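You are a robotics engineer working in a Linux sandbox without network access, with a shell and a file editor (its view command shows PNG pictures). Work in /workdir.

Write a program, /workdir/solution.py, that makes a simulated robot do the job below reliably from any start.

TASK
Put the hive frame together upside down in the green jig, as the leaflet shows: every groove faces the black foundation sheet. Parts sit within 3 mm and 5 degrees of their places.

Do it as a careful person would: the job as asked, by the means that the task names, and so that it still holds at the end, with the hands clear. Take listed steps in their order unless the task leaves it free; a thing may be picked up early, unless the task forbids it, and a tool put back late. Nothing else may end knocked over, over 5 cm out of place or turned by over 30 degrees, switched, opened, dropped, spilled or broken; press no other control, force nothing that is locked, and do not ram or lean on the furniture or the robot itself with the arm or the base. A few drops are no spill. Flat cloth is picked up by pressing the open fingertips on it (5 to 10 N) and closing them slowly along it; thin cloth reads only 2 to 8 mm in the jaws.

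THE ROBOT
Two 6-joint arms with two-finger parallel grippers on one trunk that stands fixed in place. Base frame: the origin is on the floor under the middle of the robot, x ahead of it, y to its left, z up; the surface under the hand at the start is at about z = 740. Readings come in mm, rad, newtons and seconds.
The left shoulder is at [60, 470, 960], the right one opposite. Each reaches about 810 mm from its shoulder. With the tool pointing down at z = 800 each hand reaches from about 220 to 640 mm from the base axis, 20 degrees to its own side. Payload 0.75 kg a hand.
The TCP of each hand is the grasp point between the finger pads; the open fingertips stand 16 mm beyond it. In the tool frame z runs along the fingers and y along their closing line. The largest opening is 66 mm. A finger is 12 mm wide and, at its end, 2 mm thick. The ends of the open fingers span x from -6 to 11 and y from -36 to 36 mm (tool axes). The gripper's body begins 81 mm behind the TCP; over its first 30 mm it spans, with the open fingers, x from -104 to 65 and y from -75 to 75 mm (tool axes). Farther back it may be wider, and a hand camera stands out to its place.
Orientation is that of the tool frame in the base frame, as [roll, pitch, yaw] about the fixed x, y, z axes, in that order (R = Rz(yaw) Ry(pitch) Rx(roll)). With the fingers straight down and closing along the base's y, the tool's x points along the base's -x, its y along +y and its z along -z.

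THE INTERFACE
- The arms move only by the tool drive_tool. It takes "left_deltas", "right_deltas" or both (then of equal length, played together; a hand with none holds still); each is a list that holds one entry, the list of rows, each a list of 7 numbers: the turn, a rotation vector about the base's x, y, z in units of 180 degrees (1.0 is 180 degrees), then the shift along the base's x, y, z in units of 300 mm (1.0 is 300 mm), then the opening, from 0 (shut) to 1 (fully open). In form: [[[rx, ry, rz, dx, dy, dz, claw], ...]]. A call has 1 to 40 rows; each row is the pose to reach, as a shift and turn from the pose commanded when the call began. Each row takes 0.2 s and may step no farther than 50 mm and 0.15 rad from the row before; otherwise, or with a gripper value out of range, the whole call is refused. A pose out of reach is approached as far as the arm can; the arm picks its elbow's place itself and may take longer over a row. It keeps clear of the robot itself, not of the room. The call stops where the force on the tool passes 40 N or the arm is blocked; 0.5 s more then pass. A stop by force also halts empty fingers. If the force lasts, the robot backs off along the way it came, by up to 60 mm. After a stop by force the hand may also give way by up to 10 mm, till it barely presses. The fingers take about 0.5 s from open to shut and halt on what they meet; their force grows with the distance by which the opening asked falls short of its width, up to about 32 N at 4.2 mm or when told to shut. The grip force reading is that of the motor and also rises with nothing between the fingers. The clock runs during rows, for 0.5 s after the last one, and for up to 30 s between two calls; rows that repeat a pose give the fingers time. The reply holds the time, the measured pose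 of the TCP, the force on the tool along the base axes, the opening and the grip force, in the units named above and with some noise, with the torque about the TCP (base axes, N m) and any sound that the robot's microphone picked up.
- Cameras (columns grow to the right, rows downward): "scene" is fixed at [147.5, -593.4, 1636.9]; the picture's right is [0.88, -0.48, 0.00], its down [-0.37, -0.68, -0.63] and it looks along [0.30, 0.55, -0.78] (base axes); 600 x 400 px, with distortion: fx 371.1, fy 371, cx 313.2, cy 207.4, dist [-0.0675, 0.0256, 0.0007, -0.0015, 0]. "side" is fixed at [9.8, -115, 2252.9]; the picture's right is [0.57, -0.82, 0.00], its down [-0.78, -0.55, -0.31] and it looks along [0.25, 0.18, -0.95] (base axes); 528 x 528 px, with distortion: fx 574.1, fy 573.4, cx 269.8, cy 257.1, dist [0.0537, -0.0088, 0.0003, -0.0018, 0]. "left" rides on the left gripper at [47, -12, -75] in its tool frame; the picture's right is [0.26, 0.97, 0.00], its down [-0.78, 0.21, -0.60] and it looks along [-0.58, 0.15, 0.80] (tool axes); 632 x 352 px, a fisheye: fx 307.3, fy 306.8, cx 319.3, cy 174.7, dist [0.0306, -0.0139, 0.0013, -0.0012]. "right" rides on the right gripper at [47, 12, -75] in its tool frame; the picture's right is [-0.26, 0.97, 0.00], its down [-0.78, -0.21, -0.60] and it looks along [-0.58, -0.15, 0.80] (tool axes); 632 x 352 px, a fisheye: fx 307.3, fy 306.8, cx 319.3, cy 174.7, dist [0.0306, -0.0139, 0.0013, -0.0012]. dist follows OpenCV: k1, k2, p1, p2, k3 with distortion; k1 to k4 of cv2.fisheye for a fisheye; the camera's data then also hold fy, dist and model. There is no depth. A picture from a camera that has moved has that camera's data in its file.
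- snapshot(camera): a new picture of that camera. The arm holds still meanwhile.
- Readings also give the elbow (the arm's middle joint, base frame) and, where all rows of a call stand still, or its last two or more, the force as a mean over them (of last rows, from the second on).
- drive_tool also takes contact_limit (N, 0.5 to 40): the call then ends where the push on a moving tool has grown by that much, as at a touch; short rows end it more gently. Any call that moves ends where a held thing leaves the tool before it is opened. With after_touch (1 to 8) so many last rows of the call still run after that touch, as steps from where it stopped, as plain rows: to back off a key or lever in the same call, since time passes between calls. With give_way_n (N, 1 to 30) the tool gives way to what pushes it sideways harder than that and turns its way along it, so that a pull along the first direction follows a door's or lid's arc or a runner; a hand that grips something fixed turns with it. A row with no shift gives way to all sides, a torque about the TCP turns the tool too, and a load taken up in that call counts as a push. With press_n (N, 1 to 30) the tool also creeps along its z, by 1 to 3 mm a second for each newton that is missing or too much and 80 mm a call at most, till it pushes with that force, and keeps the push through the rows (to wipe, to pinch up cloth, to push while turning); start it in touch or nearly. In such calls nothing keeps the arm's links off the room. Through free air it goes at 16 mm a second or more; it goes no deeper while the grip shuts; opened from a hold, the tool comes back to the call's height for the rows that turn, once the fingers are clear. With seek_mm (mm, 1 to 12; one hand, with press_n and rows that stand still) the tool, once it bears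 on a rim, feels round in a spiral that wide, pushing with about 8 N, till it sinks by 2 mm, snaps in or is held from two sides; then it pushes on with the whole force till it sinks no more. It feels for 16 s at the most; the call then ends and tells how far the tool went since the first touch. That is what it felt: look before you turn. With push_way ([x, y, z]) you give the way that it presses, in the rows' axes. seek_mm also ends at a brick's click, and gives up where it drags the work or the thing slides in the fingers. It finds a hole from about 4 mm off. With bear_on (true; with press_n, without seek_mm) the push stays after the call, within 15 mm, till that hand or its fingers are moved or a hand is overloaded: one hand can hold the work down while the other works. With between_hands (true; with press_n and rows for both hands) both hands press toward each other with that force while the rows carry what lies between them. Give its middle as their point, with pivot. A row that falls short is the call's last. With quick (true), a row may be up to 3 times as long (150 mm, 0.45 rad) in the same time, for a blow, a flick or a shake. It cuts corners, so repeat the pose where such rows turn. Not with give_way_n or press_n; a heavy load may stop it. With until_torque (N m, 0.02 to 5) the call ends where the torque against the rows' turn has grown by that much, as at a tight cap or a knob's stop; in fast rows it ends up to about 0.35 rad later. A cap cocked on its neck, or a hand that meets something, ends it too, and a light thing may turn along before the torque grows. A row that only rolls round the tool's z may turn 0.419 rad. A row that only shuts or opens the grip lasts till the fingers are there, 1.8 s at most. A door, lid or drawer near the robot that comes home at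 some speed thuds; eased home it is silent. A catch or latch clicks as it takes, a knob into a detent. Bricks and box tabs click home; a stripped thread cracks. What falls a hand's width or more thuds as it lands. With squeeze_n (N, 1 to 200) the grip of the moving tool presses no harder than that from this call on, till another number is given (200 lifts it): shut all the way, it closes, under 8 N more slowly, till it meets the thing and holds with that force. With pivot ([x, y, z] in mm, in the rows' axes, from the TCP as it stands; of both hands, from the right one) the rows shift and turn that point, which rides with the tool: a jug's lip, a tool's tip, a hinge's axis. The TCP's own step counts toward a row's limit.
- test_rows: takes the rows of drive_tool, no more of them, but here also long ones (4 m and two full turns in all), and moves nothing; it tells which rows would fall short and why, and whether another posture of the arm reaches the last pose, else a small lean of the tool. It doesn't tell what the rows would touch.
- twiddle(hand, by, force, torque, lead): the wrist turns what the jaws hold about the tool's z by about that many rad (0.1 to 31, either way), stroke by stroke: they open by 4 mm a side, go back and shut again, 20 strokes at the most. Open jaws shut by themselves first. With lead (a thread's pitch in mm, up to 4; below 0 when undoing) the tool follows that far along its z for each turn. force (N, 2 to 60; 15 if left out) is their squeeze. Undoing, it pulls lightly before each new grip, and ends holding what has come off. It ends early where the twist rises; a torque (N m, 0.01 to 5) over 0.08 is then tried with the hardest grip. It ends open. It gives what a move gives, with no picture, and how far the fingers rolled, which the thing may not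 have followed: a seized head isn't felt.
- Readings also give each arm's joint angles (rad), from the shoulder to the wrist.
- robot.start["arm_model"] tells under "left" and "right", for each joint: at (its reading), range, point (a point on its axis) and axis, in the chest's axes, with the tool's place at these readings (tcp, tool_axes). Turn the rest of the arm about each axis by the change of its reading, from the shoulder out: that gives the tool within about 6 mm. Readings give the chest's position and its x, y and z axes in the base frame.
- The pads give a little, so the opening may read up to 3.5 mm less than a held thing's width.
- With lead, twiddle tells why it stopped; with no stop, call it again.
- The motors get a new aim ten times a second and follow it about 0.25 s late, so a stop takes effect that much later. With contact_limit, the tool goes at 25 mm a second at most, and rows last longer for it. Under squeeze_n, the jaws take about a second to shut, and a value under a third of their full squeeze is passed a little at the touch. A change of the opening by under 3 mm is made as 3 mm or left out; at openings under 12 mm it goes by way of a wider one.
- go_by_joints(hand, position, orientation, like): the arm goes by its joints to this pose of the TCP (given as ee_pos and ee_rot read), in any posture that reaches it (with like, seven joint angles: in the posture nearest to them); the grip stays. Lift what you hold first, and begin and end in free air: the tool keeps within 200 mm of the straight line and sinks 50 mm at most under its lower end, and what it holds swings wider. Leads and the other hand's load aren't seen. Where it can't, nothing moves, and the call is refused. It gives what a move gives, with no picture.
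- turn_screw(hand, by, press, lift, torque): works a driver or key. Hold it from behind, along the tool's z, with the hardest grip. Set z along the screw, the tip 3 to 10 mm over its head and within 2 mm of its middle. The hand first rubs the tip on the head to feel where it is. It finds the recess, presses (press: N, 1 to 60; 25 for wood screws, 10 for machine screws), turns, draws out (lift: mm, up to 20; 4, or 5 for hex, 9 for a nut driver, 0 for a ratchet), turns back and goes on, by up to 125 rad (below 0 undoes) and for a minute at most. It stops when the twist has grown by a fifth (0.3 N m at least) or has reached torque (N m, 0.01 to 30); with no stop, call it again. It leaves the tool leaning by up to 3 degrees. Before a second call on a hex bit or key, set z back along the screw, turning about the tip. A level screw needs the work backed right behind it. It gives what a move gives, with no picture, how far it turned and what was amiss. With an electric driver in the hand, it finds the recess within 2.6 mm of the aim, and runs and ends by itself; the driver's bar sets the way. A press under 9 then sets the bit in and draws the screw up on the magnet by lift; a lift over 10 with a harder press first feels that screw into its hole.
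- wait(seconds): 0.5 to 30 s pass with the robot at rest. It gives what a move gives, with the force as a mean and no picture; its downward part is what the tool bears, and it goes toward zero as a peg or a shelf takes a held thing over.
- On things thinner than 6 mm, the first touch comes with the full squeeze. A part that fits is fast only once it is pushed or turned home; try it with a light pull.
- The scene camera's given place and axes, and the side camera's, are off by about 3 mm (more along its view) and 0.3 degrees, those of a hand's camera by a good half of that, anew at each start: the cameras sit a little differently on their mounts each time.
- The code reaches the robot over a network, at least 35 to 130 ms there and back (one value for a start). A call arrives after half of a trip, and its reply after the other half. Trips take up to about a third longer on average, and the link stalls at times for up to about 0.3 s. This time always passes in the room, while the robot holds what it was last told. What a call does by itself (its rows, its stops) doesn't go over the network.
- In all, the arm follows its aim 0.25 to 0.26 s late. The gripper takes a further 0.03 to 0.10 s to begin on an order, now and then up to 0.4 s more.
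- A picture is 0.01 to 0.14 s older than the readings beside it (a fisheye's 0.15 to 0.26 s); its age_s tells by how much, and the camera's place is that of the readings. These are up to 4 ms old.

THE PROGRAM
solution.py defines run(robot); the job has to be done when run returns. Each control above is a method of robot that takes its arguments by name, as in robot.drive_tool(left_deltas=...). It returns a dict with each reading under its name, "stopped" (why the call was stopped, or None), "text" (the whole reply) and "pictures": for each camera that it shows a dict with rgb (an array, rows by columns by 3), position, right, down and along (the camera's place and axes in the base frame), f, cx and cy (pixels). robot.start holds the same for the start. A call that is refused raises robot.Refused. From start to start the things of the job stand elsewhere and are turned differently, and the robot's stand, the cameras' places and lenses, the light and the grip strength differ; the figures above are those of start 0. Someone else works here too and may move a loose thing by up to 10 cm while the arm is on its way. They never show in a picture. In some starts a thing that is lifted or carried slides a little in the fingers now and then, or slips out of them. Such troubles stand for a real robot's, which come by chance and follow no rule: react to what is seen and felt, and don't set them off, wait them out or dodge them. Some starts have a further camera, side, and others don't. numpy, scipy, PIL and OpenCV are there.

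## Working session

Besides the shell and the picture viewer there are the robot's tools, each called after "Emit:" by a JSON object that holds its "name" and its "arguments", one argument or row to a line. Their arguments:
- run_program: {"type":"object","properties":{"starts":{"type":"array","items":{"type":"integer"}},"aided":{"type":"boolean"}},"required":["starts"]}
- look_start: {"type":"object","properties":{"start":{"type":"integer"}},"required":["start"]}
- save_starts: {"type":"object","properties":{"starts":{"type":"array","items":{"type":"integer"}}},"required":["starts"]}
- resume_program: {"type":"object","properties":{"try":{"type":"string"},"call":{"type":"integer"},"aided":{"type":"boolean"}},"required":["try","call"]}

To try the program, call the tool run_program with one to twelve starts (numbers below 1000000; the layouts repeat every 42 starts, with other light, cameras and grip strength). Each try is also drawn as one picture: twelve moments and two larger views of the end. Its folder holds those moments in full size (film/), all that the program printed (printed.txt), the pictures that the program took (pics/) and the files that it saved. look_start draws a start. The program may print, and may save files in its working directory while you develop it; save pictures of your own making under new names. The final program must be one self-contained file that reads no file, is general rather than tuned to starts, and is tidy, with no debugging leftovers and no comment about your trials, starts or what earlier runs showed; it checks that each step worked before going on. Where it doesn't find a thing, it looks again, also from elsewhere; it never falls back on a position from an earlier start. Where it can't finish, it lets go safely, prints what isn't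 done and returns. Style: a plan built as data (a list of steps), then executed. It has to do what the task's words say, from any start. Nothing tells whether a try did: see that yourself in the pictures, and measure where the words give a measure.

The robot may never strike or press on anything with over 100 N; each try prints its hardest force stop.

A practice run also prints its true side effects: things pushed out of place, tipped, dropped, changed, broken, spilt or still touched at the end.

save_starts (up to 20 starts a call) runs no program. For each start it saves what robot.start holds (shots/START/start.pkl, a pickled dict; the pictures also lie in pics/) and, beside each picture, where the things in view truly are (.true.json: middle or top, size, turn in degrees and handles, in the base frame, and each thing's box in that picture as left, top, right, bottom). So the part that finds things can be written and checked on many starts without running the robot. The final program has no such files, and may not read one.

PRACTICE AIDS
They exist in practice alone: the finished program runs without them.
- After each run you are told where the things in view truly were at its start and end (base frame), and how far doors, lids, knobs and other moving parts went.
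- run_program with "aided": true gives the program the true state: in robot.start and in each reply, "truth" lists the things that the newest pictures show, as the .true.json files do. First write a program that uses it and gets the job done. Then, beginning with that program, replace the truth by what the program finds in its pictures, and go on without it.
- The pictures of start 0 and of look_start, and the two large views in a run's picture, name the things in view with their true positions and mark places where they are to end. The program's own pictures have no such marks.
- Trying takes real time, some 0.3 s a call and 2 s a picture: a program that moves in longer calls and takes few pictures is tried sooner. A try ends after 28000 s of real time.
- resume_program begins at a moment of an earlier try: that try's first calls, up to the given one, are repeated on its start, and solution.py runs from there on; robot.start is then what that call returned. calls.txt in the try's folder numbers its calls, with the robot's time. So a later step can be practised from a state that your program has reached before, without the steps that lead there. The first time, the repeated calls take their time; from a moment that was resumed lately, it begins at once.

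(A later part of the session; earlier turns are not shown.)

```bash
cd /workdir; cat src/d_belief.py src/e_plan.py
```

```text
# ---------------------------------------------------------------------------------------------------------------------
# What is known: a Kalman filter over the arms' errors, the cameras' mounts and the things' poses

class Belief:
    """Each frame hangs on a parent (or the room) by a fixed pose and an uncertain twist."""

    WOBBLE = spread(0.003, 0.5)

    def __init__(self, frames):
        names = [(hand, part) for hand in HANDS for part in ("offset", "sag")] + list(HANDS) + list(frames)
        self.slot = {name: slice(6 * k, 6 * k + 6) for k, name in enumerate(names)}
        self.x, self.P = np.zeros(6 * len(names)), np.zeros((6 * len(names),) * 2)
        self.anchor, self.joints = {}, {}
        for hand in HANDS:
            self.loosen((hand, "offset"), np.diag([0.025, 0.025, 0.03, 0.04, 0.04, 0.04]) ** 2)
            self.loosen((hand, "sag"), np.diag([0, 0.005, 0.008, 0.02, 0.02, 0]) ** 2)
            self.reset(hand, np.eye(4), self.WOBBLE)

    def reset(self, name, T, covariance, parent=None):
        slot = self.slot[name]
        self.anchor[name] = (parent, T)
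        self.x[slot] = self.P[slot] = self.P[:, slot] = 0
        self.loosen(name, covariance)

    def loosen(self, name, covariance):
        self.P[self.slot[name], self.slot[name]] += covariance

    def set_joints(self, hand, q):
        """Take new readings; the part of the arm's error that has no model is forgotten as the arm moves."""
        travel = norm(q - self.joints.get(hand, q))
        keep, slot = np.exp(-travel / 0.5), self.slot[hand]
        self.joints[hand] = q
        self.x[slot] *= keep
        self.P[slot] *= keep
        self.P[:, slot] *= keep
        self.loosen(hand, (1 - keep ** 2) * self.WOBBLE)

    def joint_error(self, hand, q):
        return self.x[self.slot[hand, "offset"]] + self.x[self.slot[hand, "sag"]] * gravity_lever(hand, q)

    def true_joints(self, hand):
        return self.joints[hand] + self.joint_error(hand, self.joints[hand])

    def joints_for(self, hand, T):
        """The true joint angles that put the tool at T."""
        return inverse(hand, T @ inv(twist(self.x[self.slot[hand]])))

    def frame(self, name):
        """A frame's pose, and how its twist depends on the state."""
        T, B = np.eye(4), np.zeros((6, len(self.x)))
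        if name is None:
            return T, B
        parent, local = self.anchor[name]
        if name in HANDS:
            q = self.true_joints(name)
            T, J = forward(name, q), jacobian(name, q)
            B[:, self.slot[name, "offset"]], B[:, self.slot[name, "sag"]] = J, J * gravity_lever(name, q)
        else:
            T, B = self.frame(parent)
        local = local @ twist(self.x[self.slot[name]])
        B = adjoint(inv(local)) @ B
        B[:, self.slot[name]] += np.eye(6)
        return T @ local, B

    def pose(self, name):
        return self.frame(name)[0]

    def _between(self, base, name):
        (base_pose, base_B), (T, B) = self.frame(base), self.frame(name)
        T = inv(base_pose) @ T
        return T, B - adjoint(inv(T)) @ base_B

    def relative(self, base, name):
        """The pose of one frame in another, and the covariance of its twist."""
        T, B = self._between(base, name)
        return T, B @ self.P @ B.T

    def doubt(self, base, name, points):
        """Covariances, along the room's axes, of where points of one frame lie relative to another."""
        J = self.pose(name)[:3, :3] @ point_jacobian(points)
        return J @ self.relative(base, name)[1] @ J.transpose(0, 2, 1)

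    def hang(self, name, parent):
        """Let a frame ride on another parent from now on."""
        T, B = self._between(parent, name)
        change = np.eye(len(self.x))
        change[self.slot[name]] = B
        self.P = change @ self.P @ change.T
        self.anchor[name], self.x[self.slot[name]] = (parent, T), 0

    def shift(self, name, change):
        """Move a frame by a known amount, given in its own axes."""
        parent, local = self.anchor[name]
        slot, A = self.slot[name], adjoint(inv(change))
        self.anchor[name] = (parent, local @ twist(self.x[slot]) @ change)
        self.x[slot] = 0
        self.P[slot] = A @ self.P[slot]
        self.P[:, slot] = self.P[:, slot] @ A.T

    def update(self, base, name, measured, information, pull=np.zeros(6), noise=np.zeros((6, 6))):
        """Take in a measurement of one frame's pose in another."""
        before = self.x.copy()
        for _ in range(3):
            T, B = self._between(base, name)
            miss = untwist(inv(measured) @ T) + B @ (before - self.x)
            gain = self.P @ B.T @ np.linalg.inv(np.eye(6) + information @ (B @ self.P @ B.T + noise))
            self.x = before + gain @ (pull - information @ miss)
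        self.P -= gain @ information @ B @ self.P
        self.P = (self.P + self.P.T) / 2


# ---------------------------------------------------------------------------------------------------------------------
# Searching for paths, grasps, hand-overs and views. Joint angles here are true ones, not readings.

JOINT_WEIGHT = np.array([1.0, 1.0, 0.8, 0.4, 0.4, 0.25])
STAND_OFF, LEAD_IN, PATH_GAP = 50.0, 34.0, 18.0
HAND_OVER_COST, DROP_COST, ROLL_COST, SKEW_COST = 1.2, 0.035, 6.0, 0.6
Way = namedtuple("Way", "cost symmetry roll drop")


def travel(a, b):
    return norm((a - b) * JOINT_WEIGHT)


def joint_line(hand, a, b, step):
    """Evenly spaced postures after a up to b, such that the tool moves by about `step` from one to the next."""
    T = forward(hand, np.linspace(a, b, 9))
    moves = untwist(inv(T[:-1]) @ T[1:])
    count = 8 * max(norm(moves[:, 3:]).max(), 260 * norm(moves[:, :3]).max()) / step
    return np.linspace(a, b, int(count) + 2)[1:]


def find_path(hand, start, goal, on_tool, solids, others, rng):
    """Postures to pass on the way to the goal, clear of the solids and the other balls; None if there is no way."""
    def clearance(q):
        balls = arm_balls(hand, q, on_tool)
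        return balls[..., :3], np.minimum(gaps(balls, solids), ball_gaps(balls, others) - 10)

    ends, end_gaps = clearance(np.array([start, goal]))

    def is_free(a, b):
        centres, gap = clearance(joint_line(hand, a, b, 16))
        allowed = (end_gaps[:, None] - 1.5 + 0.2 * norm(centres - ends[:, None])).min(0)
        return (gap >= np.minimum(allowed, PATH_GAP)).all()

    if is_free(start, goal):
        return [goal]
    vias = []
    for T in forward(hand, np.array([start, goal])):
        inward = unit((shoulder(hand) - T[:3, 3]) * [1, 1, 0])
        shifts = [up * UP + back * inward for up in (0, 40, 110, 190) for back in (0, 50, 130)][1:]
        vias += [inverse(hand, pose(shifts) @ T), inverse(hand, T @ lift([-50, -120]))]
    mixed = start + (goal - start) * rng.uniform(0, 1, (40, 6))
    mixed += rng.normal(size=(40, 6)) * [0.3, 0.25, 0.3, 0.3, 0.3, 0.3] + [0, -0.35, 0.1, 0, 0, 0]
    vias = np.vstack(vias + [mixed])
    vias = vias[np.isfinite(strain(vias))]
    nodes = np.vstack([start, goal, vias[clearance(vias)[1].min(1) > 6]])
    lengths, checked = travel(nodes[:, None], nodes) + 0.15, set()
    for _ in range(250):
        distances, before = dijkstra(lengths, indices=1, return_predecessors=True)
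        if not np.isfinite(distances[0]):
            break
        route = [0]
        while route[-1] != 1:
            route.append(before[route[-1]])
        for i, j in zip(route, route[1:]):
            if (i, j) not in checked and not is_free(nodes[i], nodes[j]):
                lengths[i, j] = lengths[j, i] = np.inf
                break
            checked.add((i, j))
        else:
            return list(nodes[route[1:]])
    return None


def stroke_cost(hand, stops, widths, solids):
    """What it costs to pass stacks of tool poses (stop, candidate) with the fingers just open around the widths."""
    q = inverse(hand, stops)
    strains = strain(q)
    cost = (strains.max(0) + strains.mean(0)) / 2
    cost[np.abs(np.diff(q, axis=0)).max((0, 2)) > 0.9] = np.inf
    for width in np.unique(widths):
        on_tool = gripper_balls(width + FINGER_ROOM)
        bulky = np.arange(len(on_tool) + 8) >= len(on_tool) - len(BODY_BALLS)
        tightest = np.full(len(cost), 40.0)
        for stop in q:
            some = np.isfinite(cost) & (widths == width) & (tightest > 0)
            gap = gaps(arm_balls(hand, stop[some], on_tool), solids) - np.where(bulky, 5, 1)
            tightest[some] = np.minimum(tightest[some], gap.min(1))
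        cost += np.where(tightest > 0, np.clip(1 - tightest / 7, 0, 1) ** 2, np.inf)
    return cost


def grasp_stops(tools, rise):
    """Backed off, at the part, and raised with it."""
    return np.stack([tools @ lift(-STAND_OFF), tools @ lift(-0.4 * STAND_OFF), tools]
                    + [lift(rise * share) @ tools for share in (0.25, 0.6, 1)])


def picking_ways(hand, part, T, grasps, rise, solids):
    """For each grasp, the least cost of taking the part from the pose T, and the skew that this needs."""
    shape, skews = SHAPES[part], np.array(KINDS[part].skews)
    costs = np.full((len(skews), len(grasps.cost)), np.inf)
    for k, skew in enumerate(skews):
        least = SKEW_COST * abs(skew) * norm(np.delete(shape.size, shape.long_axis)) / 2
        some = np.flatnonzero(costs.min(0) > least + 0.3)
        stops = grasp_stops(T @ rolled(shape, skew) @ grasps.tool[some], rise)
        costs[k, some] = least + stroke_cost(hand, stops, grasps.width[some], solids)
    return costs.min(0), skews[costs.argmin(0)]


def placing_ways(hand, kind, seat, grasps, solids):
    """For each grasp, the cheapest way to seat the part."""
    best = np.full((len(grasps.cost), 4), np.inf)
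    for drop, roll, (k, symmetry) in itertools.product(kind.drops, kind.rolls, enumerate(kind.symmetries)):
        least = DROP_COST * drop + ROLL_COST * abs(roll)
        some = np.flatnonzero(best[:, 0] > least + 0.3)
        tools = lift(drop) @ seat @ pose(R=about(X, roll)) @ symmetry @ grasps.tool[some]
        cost = least + stroke_cost(hand, grasp_stops(tools, kind.gate + LEAD_IN - drop), grasps.width[some], solids)
        better = cost < best[some, 0]
        best[some[better], 0], best[some[better], 1:] = cost[better], (k, roll, drop)
    return Way(*best.T)


def varied_best(grasps, cost, count=70):
    """The cheapest grasps, leaving out those that are much like a cheaper one; the given cost is added to theirs."""
    total = grasps.cost + cost
    order = np.argsort(total)[:np.isfinite(total).sum()]
    tools = grasps.tool[order]
    key = np.round(np.hstack([tools[:, :3, 3] / 18, tools[:, :3, Z] * 2.5, tools[:, :3, X] * 0.7])) + 0.0
    order = order[np.sort(np.unique(key, axis=0, return_index=True)[1])[:count]]
    return Grasps(grasps.tool[order], grasps.width[order], total[order])


def gripper_gap(giver, taker):
    """How near two grippers on one part come while one arrives and the other leaves."""
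    balls = [moved(g.tool @ lift([0, -22, -STAND_OFF]), gripper_balls(g.width + FINGER_ROOM)) for g in (giver, taker)]
    return min(ball_gaps(balls[0], balls[1][0]).min(), ball_gaps(balls[1][1:], balls[0][0]).min())


def find_meeting(hand, giver, taker, shape, now, solids, rng):
    """A pose for the part at which the other hand can take it over, with its cost; None if there is none."""
    count = 2500
    turns = Rotation.random(count, random_state=rng).as_matrix()
    middles = rng.uniform((330, -130, 900), (470, 130, 1100), (count, 3))
    T = pose(middles, turns) @ pose(-shape.middle)
    cost, postures = 0.002 * (middles[:, Z] - 900), []
    for name, grasp in ((hand, giver), (OTHER[hand], taker)):
        tools = T @ grasp.tool
        q = inverse(name, np.stack([tools, tools @ lift(-STAND_OFF)]))
        twisting = np.abs((np.cross(middles - tools[:, :3, 3], UP) * tools[:, :3, Y]).sum(1))
        cost += strain(q).sum(0) + 0.25 * travel(q[0], now[name]) + 0.006 * twisting
        cost[np.abs(q[0] - q[1]).max(1) > 0.7] = np.inf
        postures.append((name, q, gripper_balls(FULL_OPENING)))
    for k in np.argsort(cost)[:min(25, np.isfinite(cost).sum())]:
        a, b = (arm_balls(name, q[:, k], on_tool) for name, q, on_tool in postures)
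        part = moved(T[k], part_balls(shape))
        apart = min(ball_gaps(a[:, -8:], b).min(), ball_gaps(b[:, -8:], a).min())
        if apart > 20 and min(gaps(balls, solids).min() for balls in (a, b, part)) > 25:
            return cost[k], T[k]
    return None


def find_hand_over(hand, givers, takers, shape, now, solids, rng):
    """The cheapest (cost, giver, taker, pose of the part) among the grasps of this hand and of the other."""
    facing = givers.tool[:, :3, Z] @ takers.tool[:, :3, Z].T
    costs = givers.cost[:, None] + takers.cost + HAND_OVER_COST + 0.8 * np.maximum(facing, 0)
    best, meetings = (np.inf, None, None, None), 0
    for i, j in zip(*np.unravel_index(np.argsort(costs, axis=None)[:2500], costs.shape)):
        if costs[i, j] > best[0] - 0.2 or meetings == 14:
            break
        giver, taker = pick_out(givers, i), pick_out(takers, j)
        gap = gripper_gap(giver, taker)
        cost = costs[i, j] + 0.05 * max(0, 26 - gap)
        if gap > 12 and cost < best[0] - 0.1:
            meetings += 1
            meeting = find_meeting(hand, giver, taker, shape, now, solids, rng)
            if meeting and cost + 0.3 * meeting[0] < best[0]:
                best = (cost + 0.3 * meeting[0], giver, taker, meeting[1])
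    return best


def part_balls(shape):
    points = shape.grid(24)
    return np.column_stack([points, np.full(len(points), 2.0)])


Sight = namedtuple("Sight", "points doubts distance facing", defaults=((120, 280), None))


def doubts_after(sight, eyes, seen):
    """The covariances of the sight's points after a picture from each of the eyes."""
    lines = sight.points - eyes[:, None]
    across = np.eye(3) - unit(lines)[..., None] * unit(lines)[..., None, :]
    sharpness = seen / (0.1 + 0.0014 * norm(lines)) ** 2
    return np.linalg.inv(np.linalg.inv(sight.doubts + 1e-3 * np.eye(3)) + across * sharpness[..., None, None])


def doubt_size(doubts):
    """Root mean square deviation; height counts less."""
    return np.sqrt((np.diagonal(doubts, axis1=-2, axis2=-1) @ [1, 1, 0.25]).mean(-1))


def rank_views(hand, lens, mount, sight, now, solids, blockers, keep_off, rng):
    """Postures, best first, from which the hand's camera sees the sight's points, with the doubts left after each."""
    count, on_tool = 5000, gripper_balls(FULL_OPENING)
    fingers = moved(inv(mount), finger_balls(FULL_OPENING))
    aims = lens.rays(rng.uniform(lens.size * [0.3, 0.15], lens.size * [0.7, 0.8], (400, 2)))
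    aims = aims[~behind_balls(aims * 200, fingers, 9)]
    aims = aims[rng.integers(len(aims), size=count)]
    targets = sight.points[rng.integers(len(sight.points), size=count)]
    targets += rng.integers(2, size=(count, 1)) * (sight.points.mean(0) - targets)
    back = unit(rng.normal(size=(count, 3)))
    back[:, Z] = np.abs(back[:, Z]) + 0.2
    eyes = targets + unit(back) * rng.uniform(*sight.distance, (count, 1))
    turns = frame_along(-back, rng.normal(size=(count, 3))) @ frame_along(aims, [1, 0, 0]).transpose(0, 2, 1)
    q = np.vstack([now, inverse(hand, pose(eyes, turns) @ inv(mount))])
    q = q[np.isfinite(strain(q))]
    cameras = forward(hand, q) @ mount
    eyes, local = cameras[:, :3, 3], apply(inv(cameras), sight.points)
    seen = lens.shows(lens.project(local), 25) & (local[..., Z] > 20) & ~behind_balls(local, fingers, 6)
    seen &= ~behind_balls(local, moved(inv(cameras), blockers), 4)
    seen &= ~behind_boxes(eyes, sight.points, [solid for solid in solids if solid is not UNSEEN])
    if sight.facing is not None:
        seen &= np.abs(unit(sight.points - eyes[:, None]) @ sight.facing) > 0.55
    after = doubts_after(sight, eyes, seen)
    cost = np.log(doubt_size(after)) + view_effort(q, now) + np.where(seen.any(1), 0, np.inf)
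    order = np.argsort(cost)[:min(400, np.isfinite(cost).sum())]
    order = order[gaps(arm_balls(hand, q[order], on_tool), solids).min(1) > 22]
    unlike = []
    for k in order:
        if len(unlike) < 12 and (norm(eyes[unlike] - eyes[k]) > 45).all():
            if ball_gaps(arm_balls(hand, q[k], on_tool), keep_off).min() > 32:
                unlike.append(k)
    return list(zip(q[unlike], after[unlike]))


def view_effort(q, now):
    return 0.08 * travel(q, now) + 0.1 * strain(q)
```

```bash
cd /workdir; cat src/f_robot.py
```

```text
# ---------------------------------------------------------------------------------------------------------------------
# Driving the soft arms

CREEP_STEP, CREEP_ROW, CREEP_GAIN = 6.0, 1.6, 0.4
PARKED = np.array([0.35, -0.2, 1.6, 0.0, 1.4, 0.0])


class Arm:
    """Turns wanted joint readings into rows, leading each joint by its sag and by the play that its friction leaves."""

    PLAY = np.array([0.0028, 0.014, 0.0065, 0.002, 0.002, 0.002])
    SAG = np.array([0, 0.013, 0.009, 0.02, 0.02, 0])
    SOFT = 0.3

    def __init__(self, hand):
        self.hand = hand
        self.command, self.in_step, self.aside = None, False, np.zeros(3)
        self.asked = self.opening = FULL_OPENING

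    def resting(self, q):
        return q - self.SAG * gravity_lever(self.hand, q)

    def commands(self, now, path):
        """The commands for a path of readings; each joint's play is taken up before it has to move."""
        path = np.vstack([now, path, path[-1]])
        index = np.arange(len(path))
        going = path[np.minimum(index + 5, index[-1])] - path[np.maximum(index - 6, 0)]
        return self.resting(path) + self.PLAY * np.tanh(going / (self.SOFT * self.PLAY))

    def calls(self, commands):
        """The rows for the commands, call by call."""
        commands, steps = np.maximum(commands, [-9, -9, STRAIGHT_ELBOW + 0.12, -9, -9, -9]), []
        for a, b in zip([self.command, *commands], commands):
            steps += list(joint_line(self.hand, a, b, 37))
        for batch in np.split(np.array(steps), range(40, len(steps), 40)):
            origin, T = forward(self.hand, self.command), forward(self.hand, batch)
            turns = Rotation.from_matrix(T[:, :3, :3] @ origin[:3, :3].T).as_rotvec() / np.pi
            rows = np.column_stack([turns, (T - origin)[:, :3, 3] / 300, np.full(len(T), self.asked / FULL_OPENING)])
            self.command = batch[-1]
            yield rows.tolist()


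def tool_reading(reply, hand):
    return pose(reply[hand + "_ee_pos"], Rotation.from_euler("xyz", reply[hand + "_ee_rot"]).as_matrix())


class Cell:
    """The robot with what it knows of its work place: moving, looking and gripping."""

    def __init__(self, robot):
        self.robot, self.rng = robot, np.random.default_rng(0)
        pictures = robot.start["pictures"]
        self.fixed_cameras = [name for name in pictures if name not in HANDS]
        self.belief = Belief(list(SHAPES) + [(name, "camera") for name in pictures])
        self.arms = {hand: Arm(hand) for hand in HANDS}
        self.lenses = {name: Lens(data) for name, data in pictures.items()}
        self.mounts, self.greys = {}, {}
        self.known, self.placed, self.taken, self.held, self.grooves = [], [], set(), {}, {}
        self.surveyed, self.reserved = False, {}
        self.read(robot.start)
        for name, data in pictures.items():
            if name in HANDS:
                self.mounts[name] = inv(tool_reading(robot.start, name)) @ camera_pose(data)
                self.belief.reset((name, "camera"), self.mounts[name], spread(0.003, (1.2, 1.2, 1.8)), name)
            else:
                self.belief.reset((name, "camera"), camera_pose(data), spread(0.005, (3, 3, 6)))

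    def read(self, reply):
        for hand, arm in self.arms.items():
            self.belief.set_joints(hand, inverse(hand, tool_reading(reply, hand)))
            arm.opening = reply[hand + "_opening"]

    # The model of the room

    def solids(self, *left_out):
        things = [(T, shape.boxes) for shape, T in self.things(*left_out)]
        return [FURNITURE] + things + ([] if self.surveyed else [UNSEEN])

    def things(self, *left_out):
        return [(SHAPES[name], self.belief.pose(name)) for name in self.known if name not in left_out]

    def balls(self, hand):
        return arm_balls(hand, self.belief.true_joints(hand), gripper_balls(self.arms[hand].opening))

    def load(self, hand):
        """The balls of the gripper and of what it holds."""
        balls = gripper_balls(max(self.arms[hand].opening, self.arms[hand].asked))
        if hand not in self.held:
            return balls
        return np.vstack([balls, moved(self.in_hand(hand), part_balls(SHAPES[self.held[hand]]))])

    def in_hand(self, hand):
        return self.belief.relative(hand, self.held[hand])[0]

    # Moving

    def order(self, control, **arguments):
        try:
            return getattr(self.robot, control)(**arguments)
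        except self.robot.Refused as refusal:
            self.lose_step()
            raise Setback(f"{control} was refused: {refusal}") from None

    def lose_step(self):
        for arm in self.arms.values():
            arm.in_step = False

    def drive(self, hand, commands):
        """Send commands; False if the arm was stopped on the way."""
        arm, arrived = self.arms[hand], True
        for rows in arm.calls(commands):
            reply = self.order("drive_tool", **{hand + "_deltas": [rows]})
            self.read(reply)
            if reply["stopped"] or "out of reach" in reply["text"]:
                arm.command, arrived = self.belief.joints[hand], False
                self.lose_step()
                break
        for holder, part in list(self.held.items()):
            if self.arms[holder].opening < 0.3 * KINDS[part].grasps.width.min():
                self.belief.hang(self.held.pop(holder), None)
                self.forget(part)
                raise Setback(f"the {part} left the {holder} hand")
        return arrived

    def follow(self, hand, path):
        """Pass true joint angles; False if the arm was stopped on the way."""
        readings = path - self.belief.joint_error(hand, np.array(path))
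        return self.drive(hand, self.arms[hand].commands(self.belief.joints[hand], readings))

    def get_in_step(self, hand):
        """Make the commanded pose a known one."""
        arm = self.arms[hand]
        if not arm.in_step:
            q = self.belief.joints[hand]
            arm.command = arm.resting(q)
            T = forward(hand, arm.command)
            self.read(self.order("go_by_joints", hand=hand, position=T[:3, 3].tolist(), like=np.insert(q, 2, 0).tolist(),
                                 orientation=Rotation.from_matrix(T[:3, :3]).as_euler("xyz").tolist()))
            arm.in_step = True

    def pass_through(self, hand, corners):
        self.get_in_step(hand)
        self.arms[hand].aside = np.zeros(3)
        path = [self.belief.true_joints(hand)]
        for corner in corners:
            path += [*joint_line(hand, path[-1], corner, 26 if hand in self.held else 34), corner]
        if not self.follow(hand, path[1:]):
            raise Setback(f"the {hand} arm was stopped")

    def try_to_go(self, hand, goal):
        """Go round all things to a posture; False if there is no way."""
        start = self.belief.true_joints(hand)
        if travel(start, goal) > 0:
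            corners = find_path(hand, start, goal, self.load(hand), self.solids(self.held.get(hand)),
                                self.balls(OTHER[hand]), self.rng)
            if corners is None:
                return False
            self.pass_through(hand, corners)
        return True

    def reach(self, hand, goal):
        if not self.try_to_go(hand, goal):
            self.back_off(hand)
            if not self.try_to_go(hand, goal):
                raise Setback(f"no way for the {hand} arm")

    def park(self, hand):
        self.reach(hand, PARKED)

    def go(self, hand, goal):
        """Go to a posture; an idle other arm makes way."""
        other = OTHER[hand]
        crowded = ball_gaps(arm_balls(hand, goal, self.load(hand)), self.balls(other)).min() < 45
        if crowded or not self.try_to_go(hand, goal):
            if other not in self.held:
                self.park(other)
            self.reach(hand, goal)

    def back_off(self, hand):
        """Raise the hand out of whatever is around it, as straight as its reach and the other arm allow."""
        self.get_in_step(hand)
        T, other = self.belief.pose(hand), self.balls(OTHER[hand])
        inward = unit((shoulder(hand) - T[:3, 3]) * [1, 1, 0])
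        for up, back in itertools.product((110, 70, 40), (0, 25, -25, 55)):
            goals = pose(np.outer([0, 0.3, 0.6, 1], up * UP + back * inward)) @ T
            q = self.belief.joints_for(hand, goals)
            apart = ball_gaps(arm_balls(hand, q, self.load(hand)), other).min(1)
            if np.isfinite(strain(q[-1])) and np.abs(q - q[0]).max() < 1 and apart.min() >= min(apart[0] - 2, 15):
                self.slide(hand, goals[-1])
                return

    def straight(self, hand, T, step):
        """The postures that move the tool straight to T."""
        start = self.belief.pose(hand)
        change = untwist(inv(start) @ T)
        count = int(max(norm(change[3:]), 200 * norm(change[:3])) / step) + 1
        path = self.belief.joints_for(hand, start @ twist(np.outer(np.arange(1, count + 1) / count, change)))
        if np.abs(np.diff(np.vstack([self.belief.true_joints(hand), path]), axis=0)).max() > 0.6:
            raise Setback(f"the {hand} arm can't move straight there")
        return path

    def slide(self, hand, T):
        if not self.follow(hand, self.straight(hand, T, 8)):
            raise Setback(f"the {hand} arm was stopped")

    def creep(self, hand, T, onward, point=np.zeros(3), push=3.0):
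        """Go onward to T in short, slow steps that keep a point of the tool in line. False if held up.

        What the point falls short of one step is added to the next, up to `push` mm. What has kept it in line
        is carried over to the next creep.
        """
        def miss(goal):
            return ((goal - self.belief.pose(hand)) @ np.r_[point, 1])[:3]

        arm, aside, along, stalls = self.arms[hand], np.zeros(3), 0.0, 0
        for _ in range(70):
            ahead = miss(T) @ onward
            if ahead < 1.0 or stalls == 3:
                break
            step = min(ahead, CREEP_STEP)
            goal = pose((step - ahead) * onward) @ T
            if not self.follow(hand, self.straight(hand, pose(arm.aside + aside + along * onward) @ goal, CREEP_ROW)):
                return False
            short = miss(goal) @ onward
            aside = aside + CREEP_GAIN * (miss(goal) - short * onward)
            aside, along = aside - shrunk(aside, 3), np.clip(along + CREEP_GAIN * short, -2, push)
            stalls = stalls + 1 if step - short < 0.6 else 0
        arm.aside = arm.aside + aside * (ahead < 1.0)
        return ahead < 1.0

    def stir(self, hand):
        """Ease off upward with two small level circles."""
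        angles = np.linspace(0, 4 * np.pi, 25)
        shifts = about(Z, angles)[..., X] * 4 * np.sin(angles / 4)[:, None] + np.linspace(0, 5 * UP, 25)
        self.drive(hand, inverse(hand, pose(shifts) @ forward(hand, self.arms[hand].command)))

    def set_opening(self, hand, opening):
        arm = self.arms[hand]
        if opening != arm.asked:
            arm.asked = min(opening, FULL_OPENING)
            self.drive(hand, [arm.command] * 4)

    # Looking

    def snap(self, camera):
        data = self.order("snapshot", camera=camera)["pictures"][camera]
        if camera in HANDS:
            self.belief.set_joints(camera, inverse(camera, camera_pose(data) @ inv(self.mounts[camera])))
        return self.develop(camera, data)

    def develop(self, camera, data):
        picture = Picture(data, self.belief.pose((camera, "camera")), self.blockers(self.belief, camera),
                          self.greys.get(camera))
        self.greys[camera] = picture.grey
        return picture

    def blockers(self, belief, camera):
        """The balls of the arms in a camera's frame."""
        balls = [moved(belief.pose(hand), finger_balls(self.arms[hand].opening)) if hand == camera
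                 else self.balls(hand) for hand in HANDS]
        return moved(inv(belief.pose((camera, "camera"))), np.vstack(balls))

    def scene(self, belief, camera, left_out):
        to_camera = inv(belief.pose((camera, "camera")))
        return [(SHAPES[name], to_camera @ belief.pose(name)) for name in self.known if name != left_out]

    def slack(self, name, turn, shift):
        """A covariance for how a thing may have slid: between the pads if it is held, else on what it stands on."""
        for hand, part in self.held.items():
            if part == name:
                T, size = self.in_hand(hand), SHAPES[name].size
                by_its_edges = size[np.abs(T[Y, :3]).argmax()] > 2 * size.min()
                rolling = spread(0.7 * turn * by_its_edges * (size == size.max()), 0, pose(SHAPES[name].middle))
                return rolling + spread(turn * np.array([0.15, 1, 0.15]), shift * np.array([1, 0.05, 1]), inv(T))
        level = pose(SHAPES[name].middle, self.belief.pose(name)[:3, :3].T)
        sliding = spread(turn * np.array([0.3, 0.3, 1]), shift * np.array([1, 1, 0.3 if name in self.taken else 0.1]), level)
        return sliding + spread((0.5 * turn * (name in KINDS), 0, 0), 0)

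    def slacks(self, name):
        """Ever wider allowances for a thing having moved since it was last seen."""
        sizes = [(0.04, 3), (0.15, 10), (0.35, 18)]
        if name in self.placed or name == "jig":
            sizes = [] if name in ("jig", "sheet") else sizes[:1]
        return [self.slack(name, *size) for size in sizes[:3 if name in self.held.values() else 2]]

    def measure(self, camera, picture, name):
        """Fit one thing to a picture. True if it is there, False if it is not, None if the picture doesn't tell."""
        eye, others = (camera, "camera"), self.scene(self.belief, camera, name)
        guess, covariance = self.belief.relative(eye, name)
        edge_on, best, fits = SHAPES[name].is_edge_on(guess), None, []
        for doubt, slack in enumerate([0] + ([] if edge_on else self.slacks(name))):
            fit = fit_shape(picture, SHAPES[name], guess, covariance + slack, others, self.rng)
            if fit is None:
                break
            fits.append(fit)
            merit = fit.matched - 0.07 * doubt - (0.15 if doubt and fit.seen < 25 else 0)
            if merit > 0.5 and fit.filled > 0.7 and surprise(fit, guess, covariance + slack) < 30:
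                if best is None or merit > best[0]:
                    best = (merit, fit, slack)
                if best[0] > 0.72:
                    break
        if best is None:
            return False if fits and fits[0].seen > 60 and fits[0].matched < (0.2 if edge_on else 0.35) else None
        _, fit, slack = best
        self.belief.loosen(name, slack)
        self.belief.update(eye, name, fit.pose, fit.information, fit.pull, fit.noise)
        if name in KINDS and KINDS[name].groove and name not in self.placed and fit.matched > 0.65:
            self.weigh_groove(name, groove_evidence(picture, SHAPES[name], KINDS[name].groove, fit.pose, others))
        return True

    def weigh_groove(self, name, evidence):
        """Turn the part over in the model when most pictures have its groove on the other face."""
        self.grooves[name] += evidence
        if self.grooves[name] < 0:
            self.belief.shift(name, rolled(SHAPES[name], np.pi))
            self.grooves[name] *= -1

    def look(self, camera, names, picture=None):
        picture = picture or self.snap(camera)
        names = [name for name in dict.fromkeys(["jig", *names]) if name in self.known and name != self.held.get(camera)]
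        return {name: self.measure(camera, picture, name) for name in names}

    def foresee(self, hand, q, names):
        """The belief as it should be after a picture of some things from the posture q."""
        belief, eye = copy.deepcopy(self.belief), (hand, "camera")
        belief.set_joints(hand, q - belief.joint_error(hand, q))
        view = View(self.lenses[hand], self.blockers(belief, hand))
        for name in names:
            T = belief.relative(eye, name)[0]
            edges = outline(view, SHAPES[name], T, self.scene(belief, hand, name))
            if not too_few(edges):
                downward = unit(belief.pose(eye)[:3, 3] - apply(belief.pose(name), edges.points))[:, Z]
                weight = np.where(edges.crease, 0.1, 0.5) * np.clip(downward / 0.55, 0.4, 1) ** 2
                weight[edges.colour == PALE_ON_WHITE] *= 0.3
                information, _ = edge_information(view.lens, T, edges, weight, 0 * weight)
                belief.update(eye, name, T, information, noise=fit_noise(T, edges))
        return belief

    def viewpoints(self, hand, sight):
        self.set_opening(hand, FULL_OPENING)
        other = self.balls(OTHER[hand])
        keep_off = np.vstack([other, self.reserved.get(OTHER[hand], other)])
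        return rank_views(hand, self.lenses[hand], self.belief.relative(hand, (hand, "camera"))[0], sight,
                          self.belief.true_joints(hand), self.solids(), other, keep_off, self.rng)

    def aim(self, hand, sight, names, doubts, worth=np.inf):
        """Put the camera where a picture of some things leaves the least doubts(belief). With `worth`, it has to be
        a new place that leaves less than that."""
        now, options = self.belief.true_joints(hand), []
        for q, _ in self.viewpoints(hand, sight):
            left = doubt_size(doubts(self.foresee(hand, q, names)))
            if worth == np.inf or (left < worth and travel(q, now) > 0.15):
                options.append((np.log(left) + view_effort(q, now), q))
        return any(self.try_to_go(hand, q) for _, q in sorted(options, key=lambda option: option[0])[:4])

    def add(self, name, T, turn, shift):
        """Take a thing as standing at about T; turn and shift are deviations along the room's axes."""
        self.belief.reset(name, T, spread(turn, shift, pose(SHAPES[name].middle, T[:3, :3].T)))
        self.grooves[name] = 1
        if name not in self.known:
            self.known.append(name)

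    def forget(self, name):
        if name in self.known:
            self.known.remove(name)

    # Gripping

    def grip(self, hand, part, width, skew):
        """Shut the fingers on a part; the pads centre and align it. False if they don't find it."""
        self.set_opening(hand, 0)
        if not max(width - 4, 0.3 * width) < self.arms[hand].opening < width + 2.5:
            return False
        self.belief.shift(part, rolled(SHAPES[part], skew))
        self.belief.hang(part, hand)
        self.belief.loosen(part, spread(0.2 * abs(skew), 10 * abs(skew)))
        T, middle = self.belief.relative(hand, part)[0], SHAPES[part].middle
        self.belief.loosen(part, spread((0.04, 0.015, 0.04), (0.7, 3, 0.7), inv(T)))
        normal = T[:3, np.abs(T[Y, :3]).argmax()]
        T = twist(np.r_[np.cross(normal * np.sign(normal[Y]), [0, 1, 0]), 0, 0, 0]) @ T
        T[Y, 3] -= apply(T, [middle])[0, Y]
        to_tool = adjoint(T)
        self.belief.update(hand, part, T, to_tool.T @ np.diag([1, 0, 1, 0, 0, 0] / np.float64(0.012 ** 2)
                                                              + [0, 0, 0, 0, 1 / 0.4 ** 2, 0]) @ to_tool)
        self.held = {hand: part}
        return True
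```

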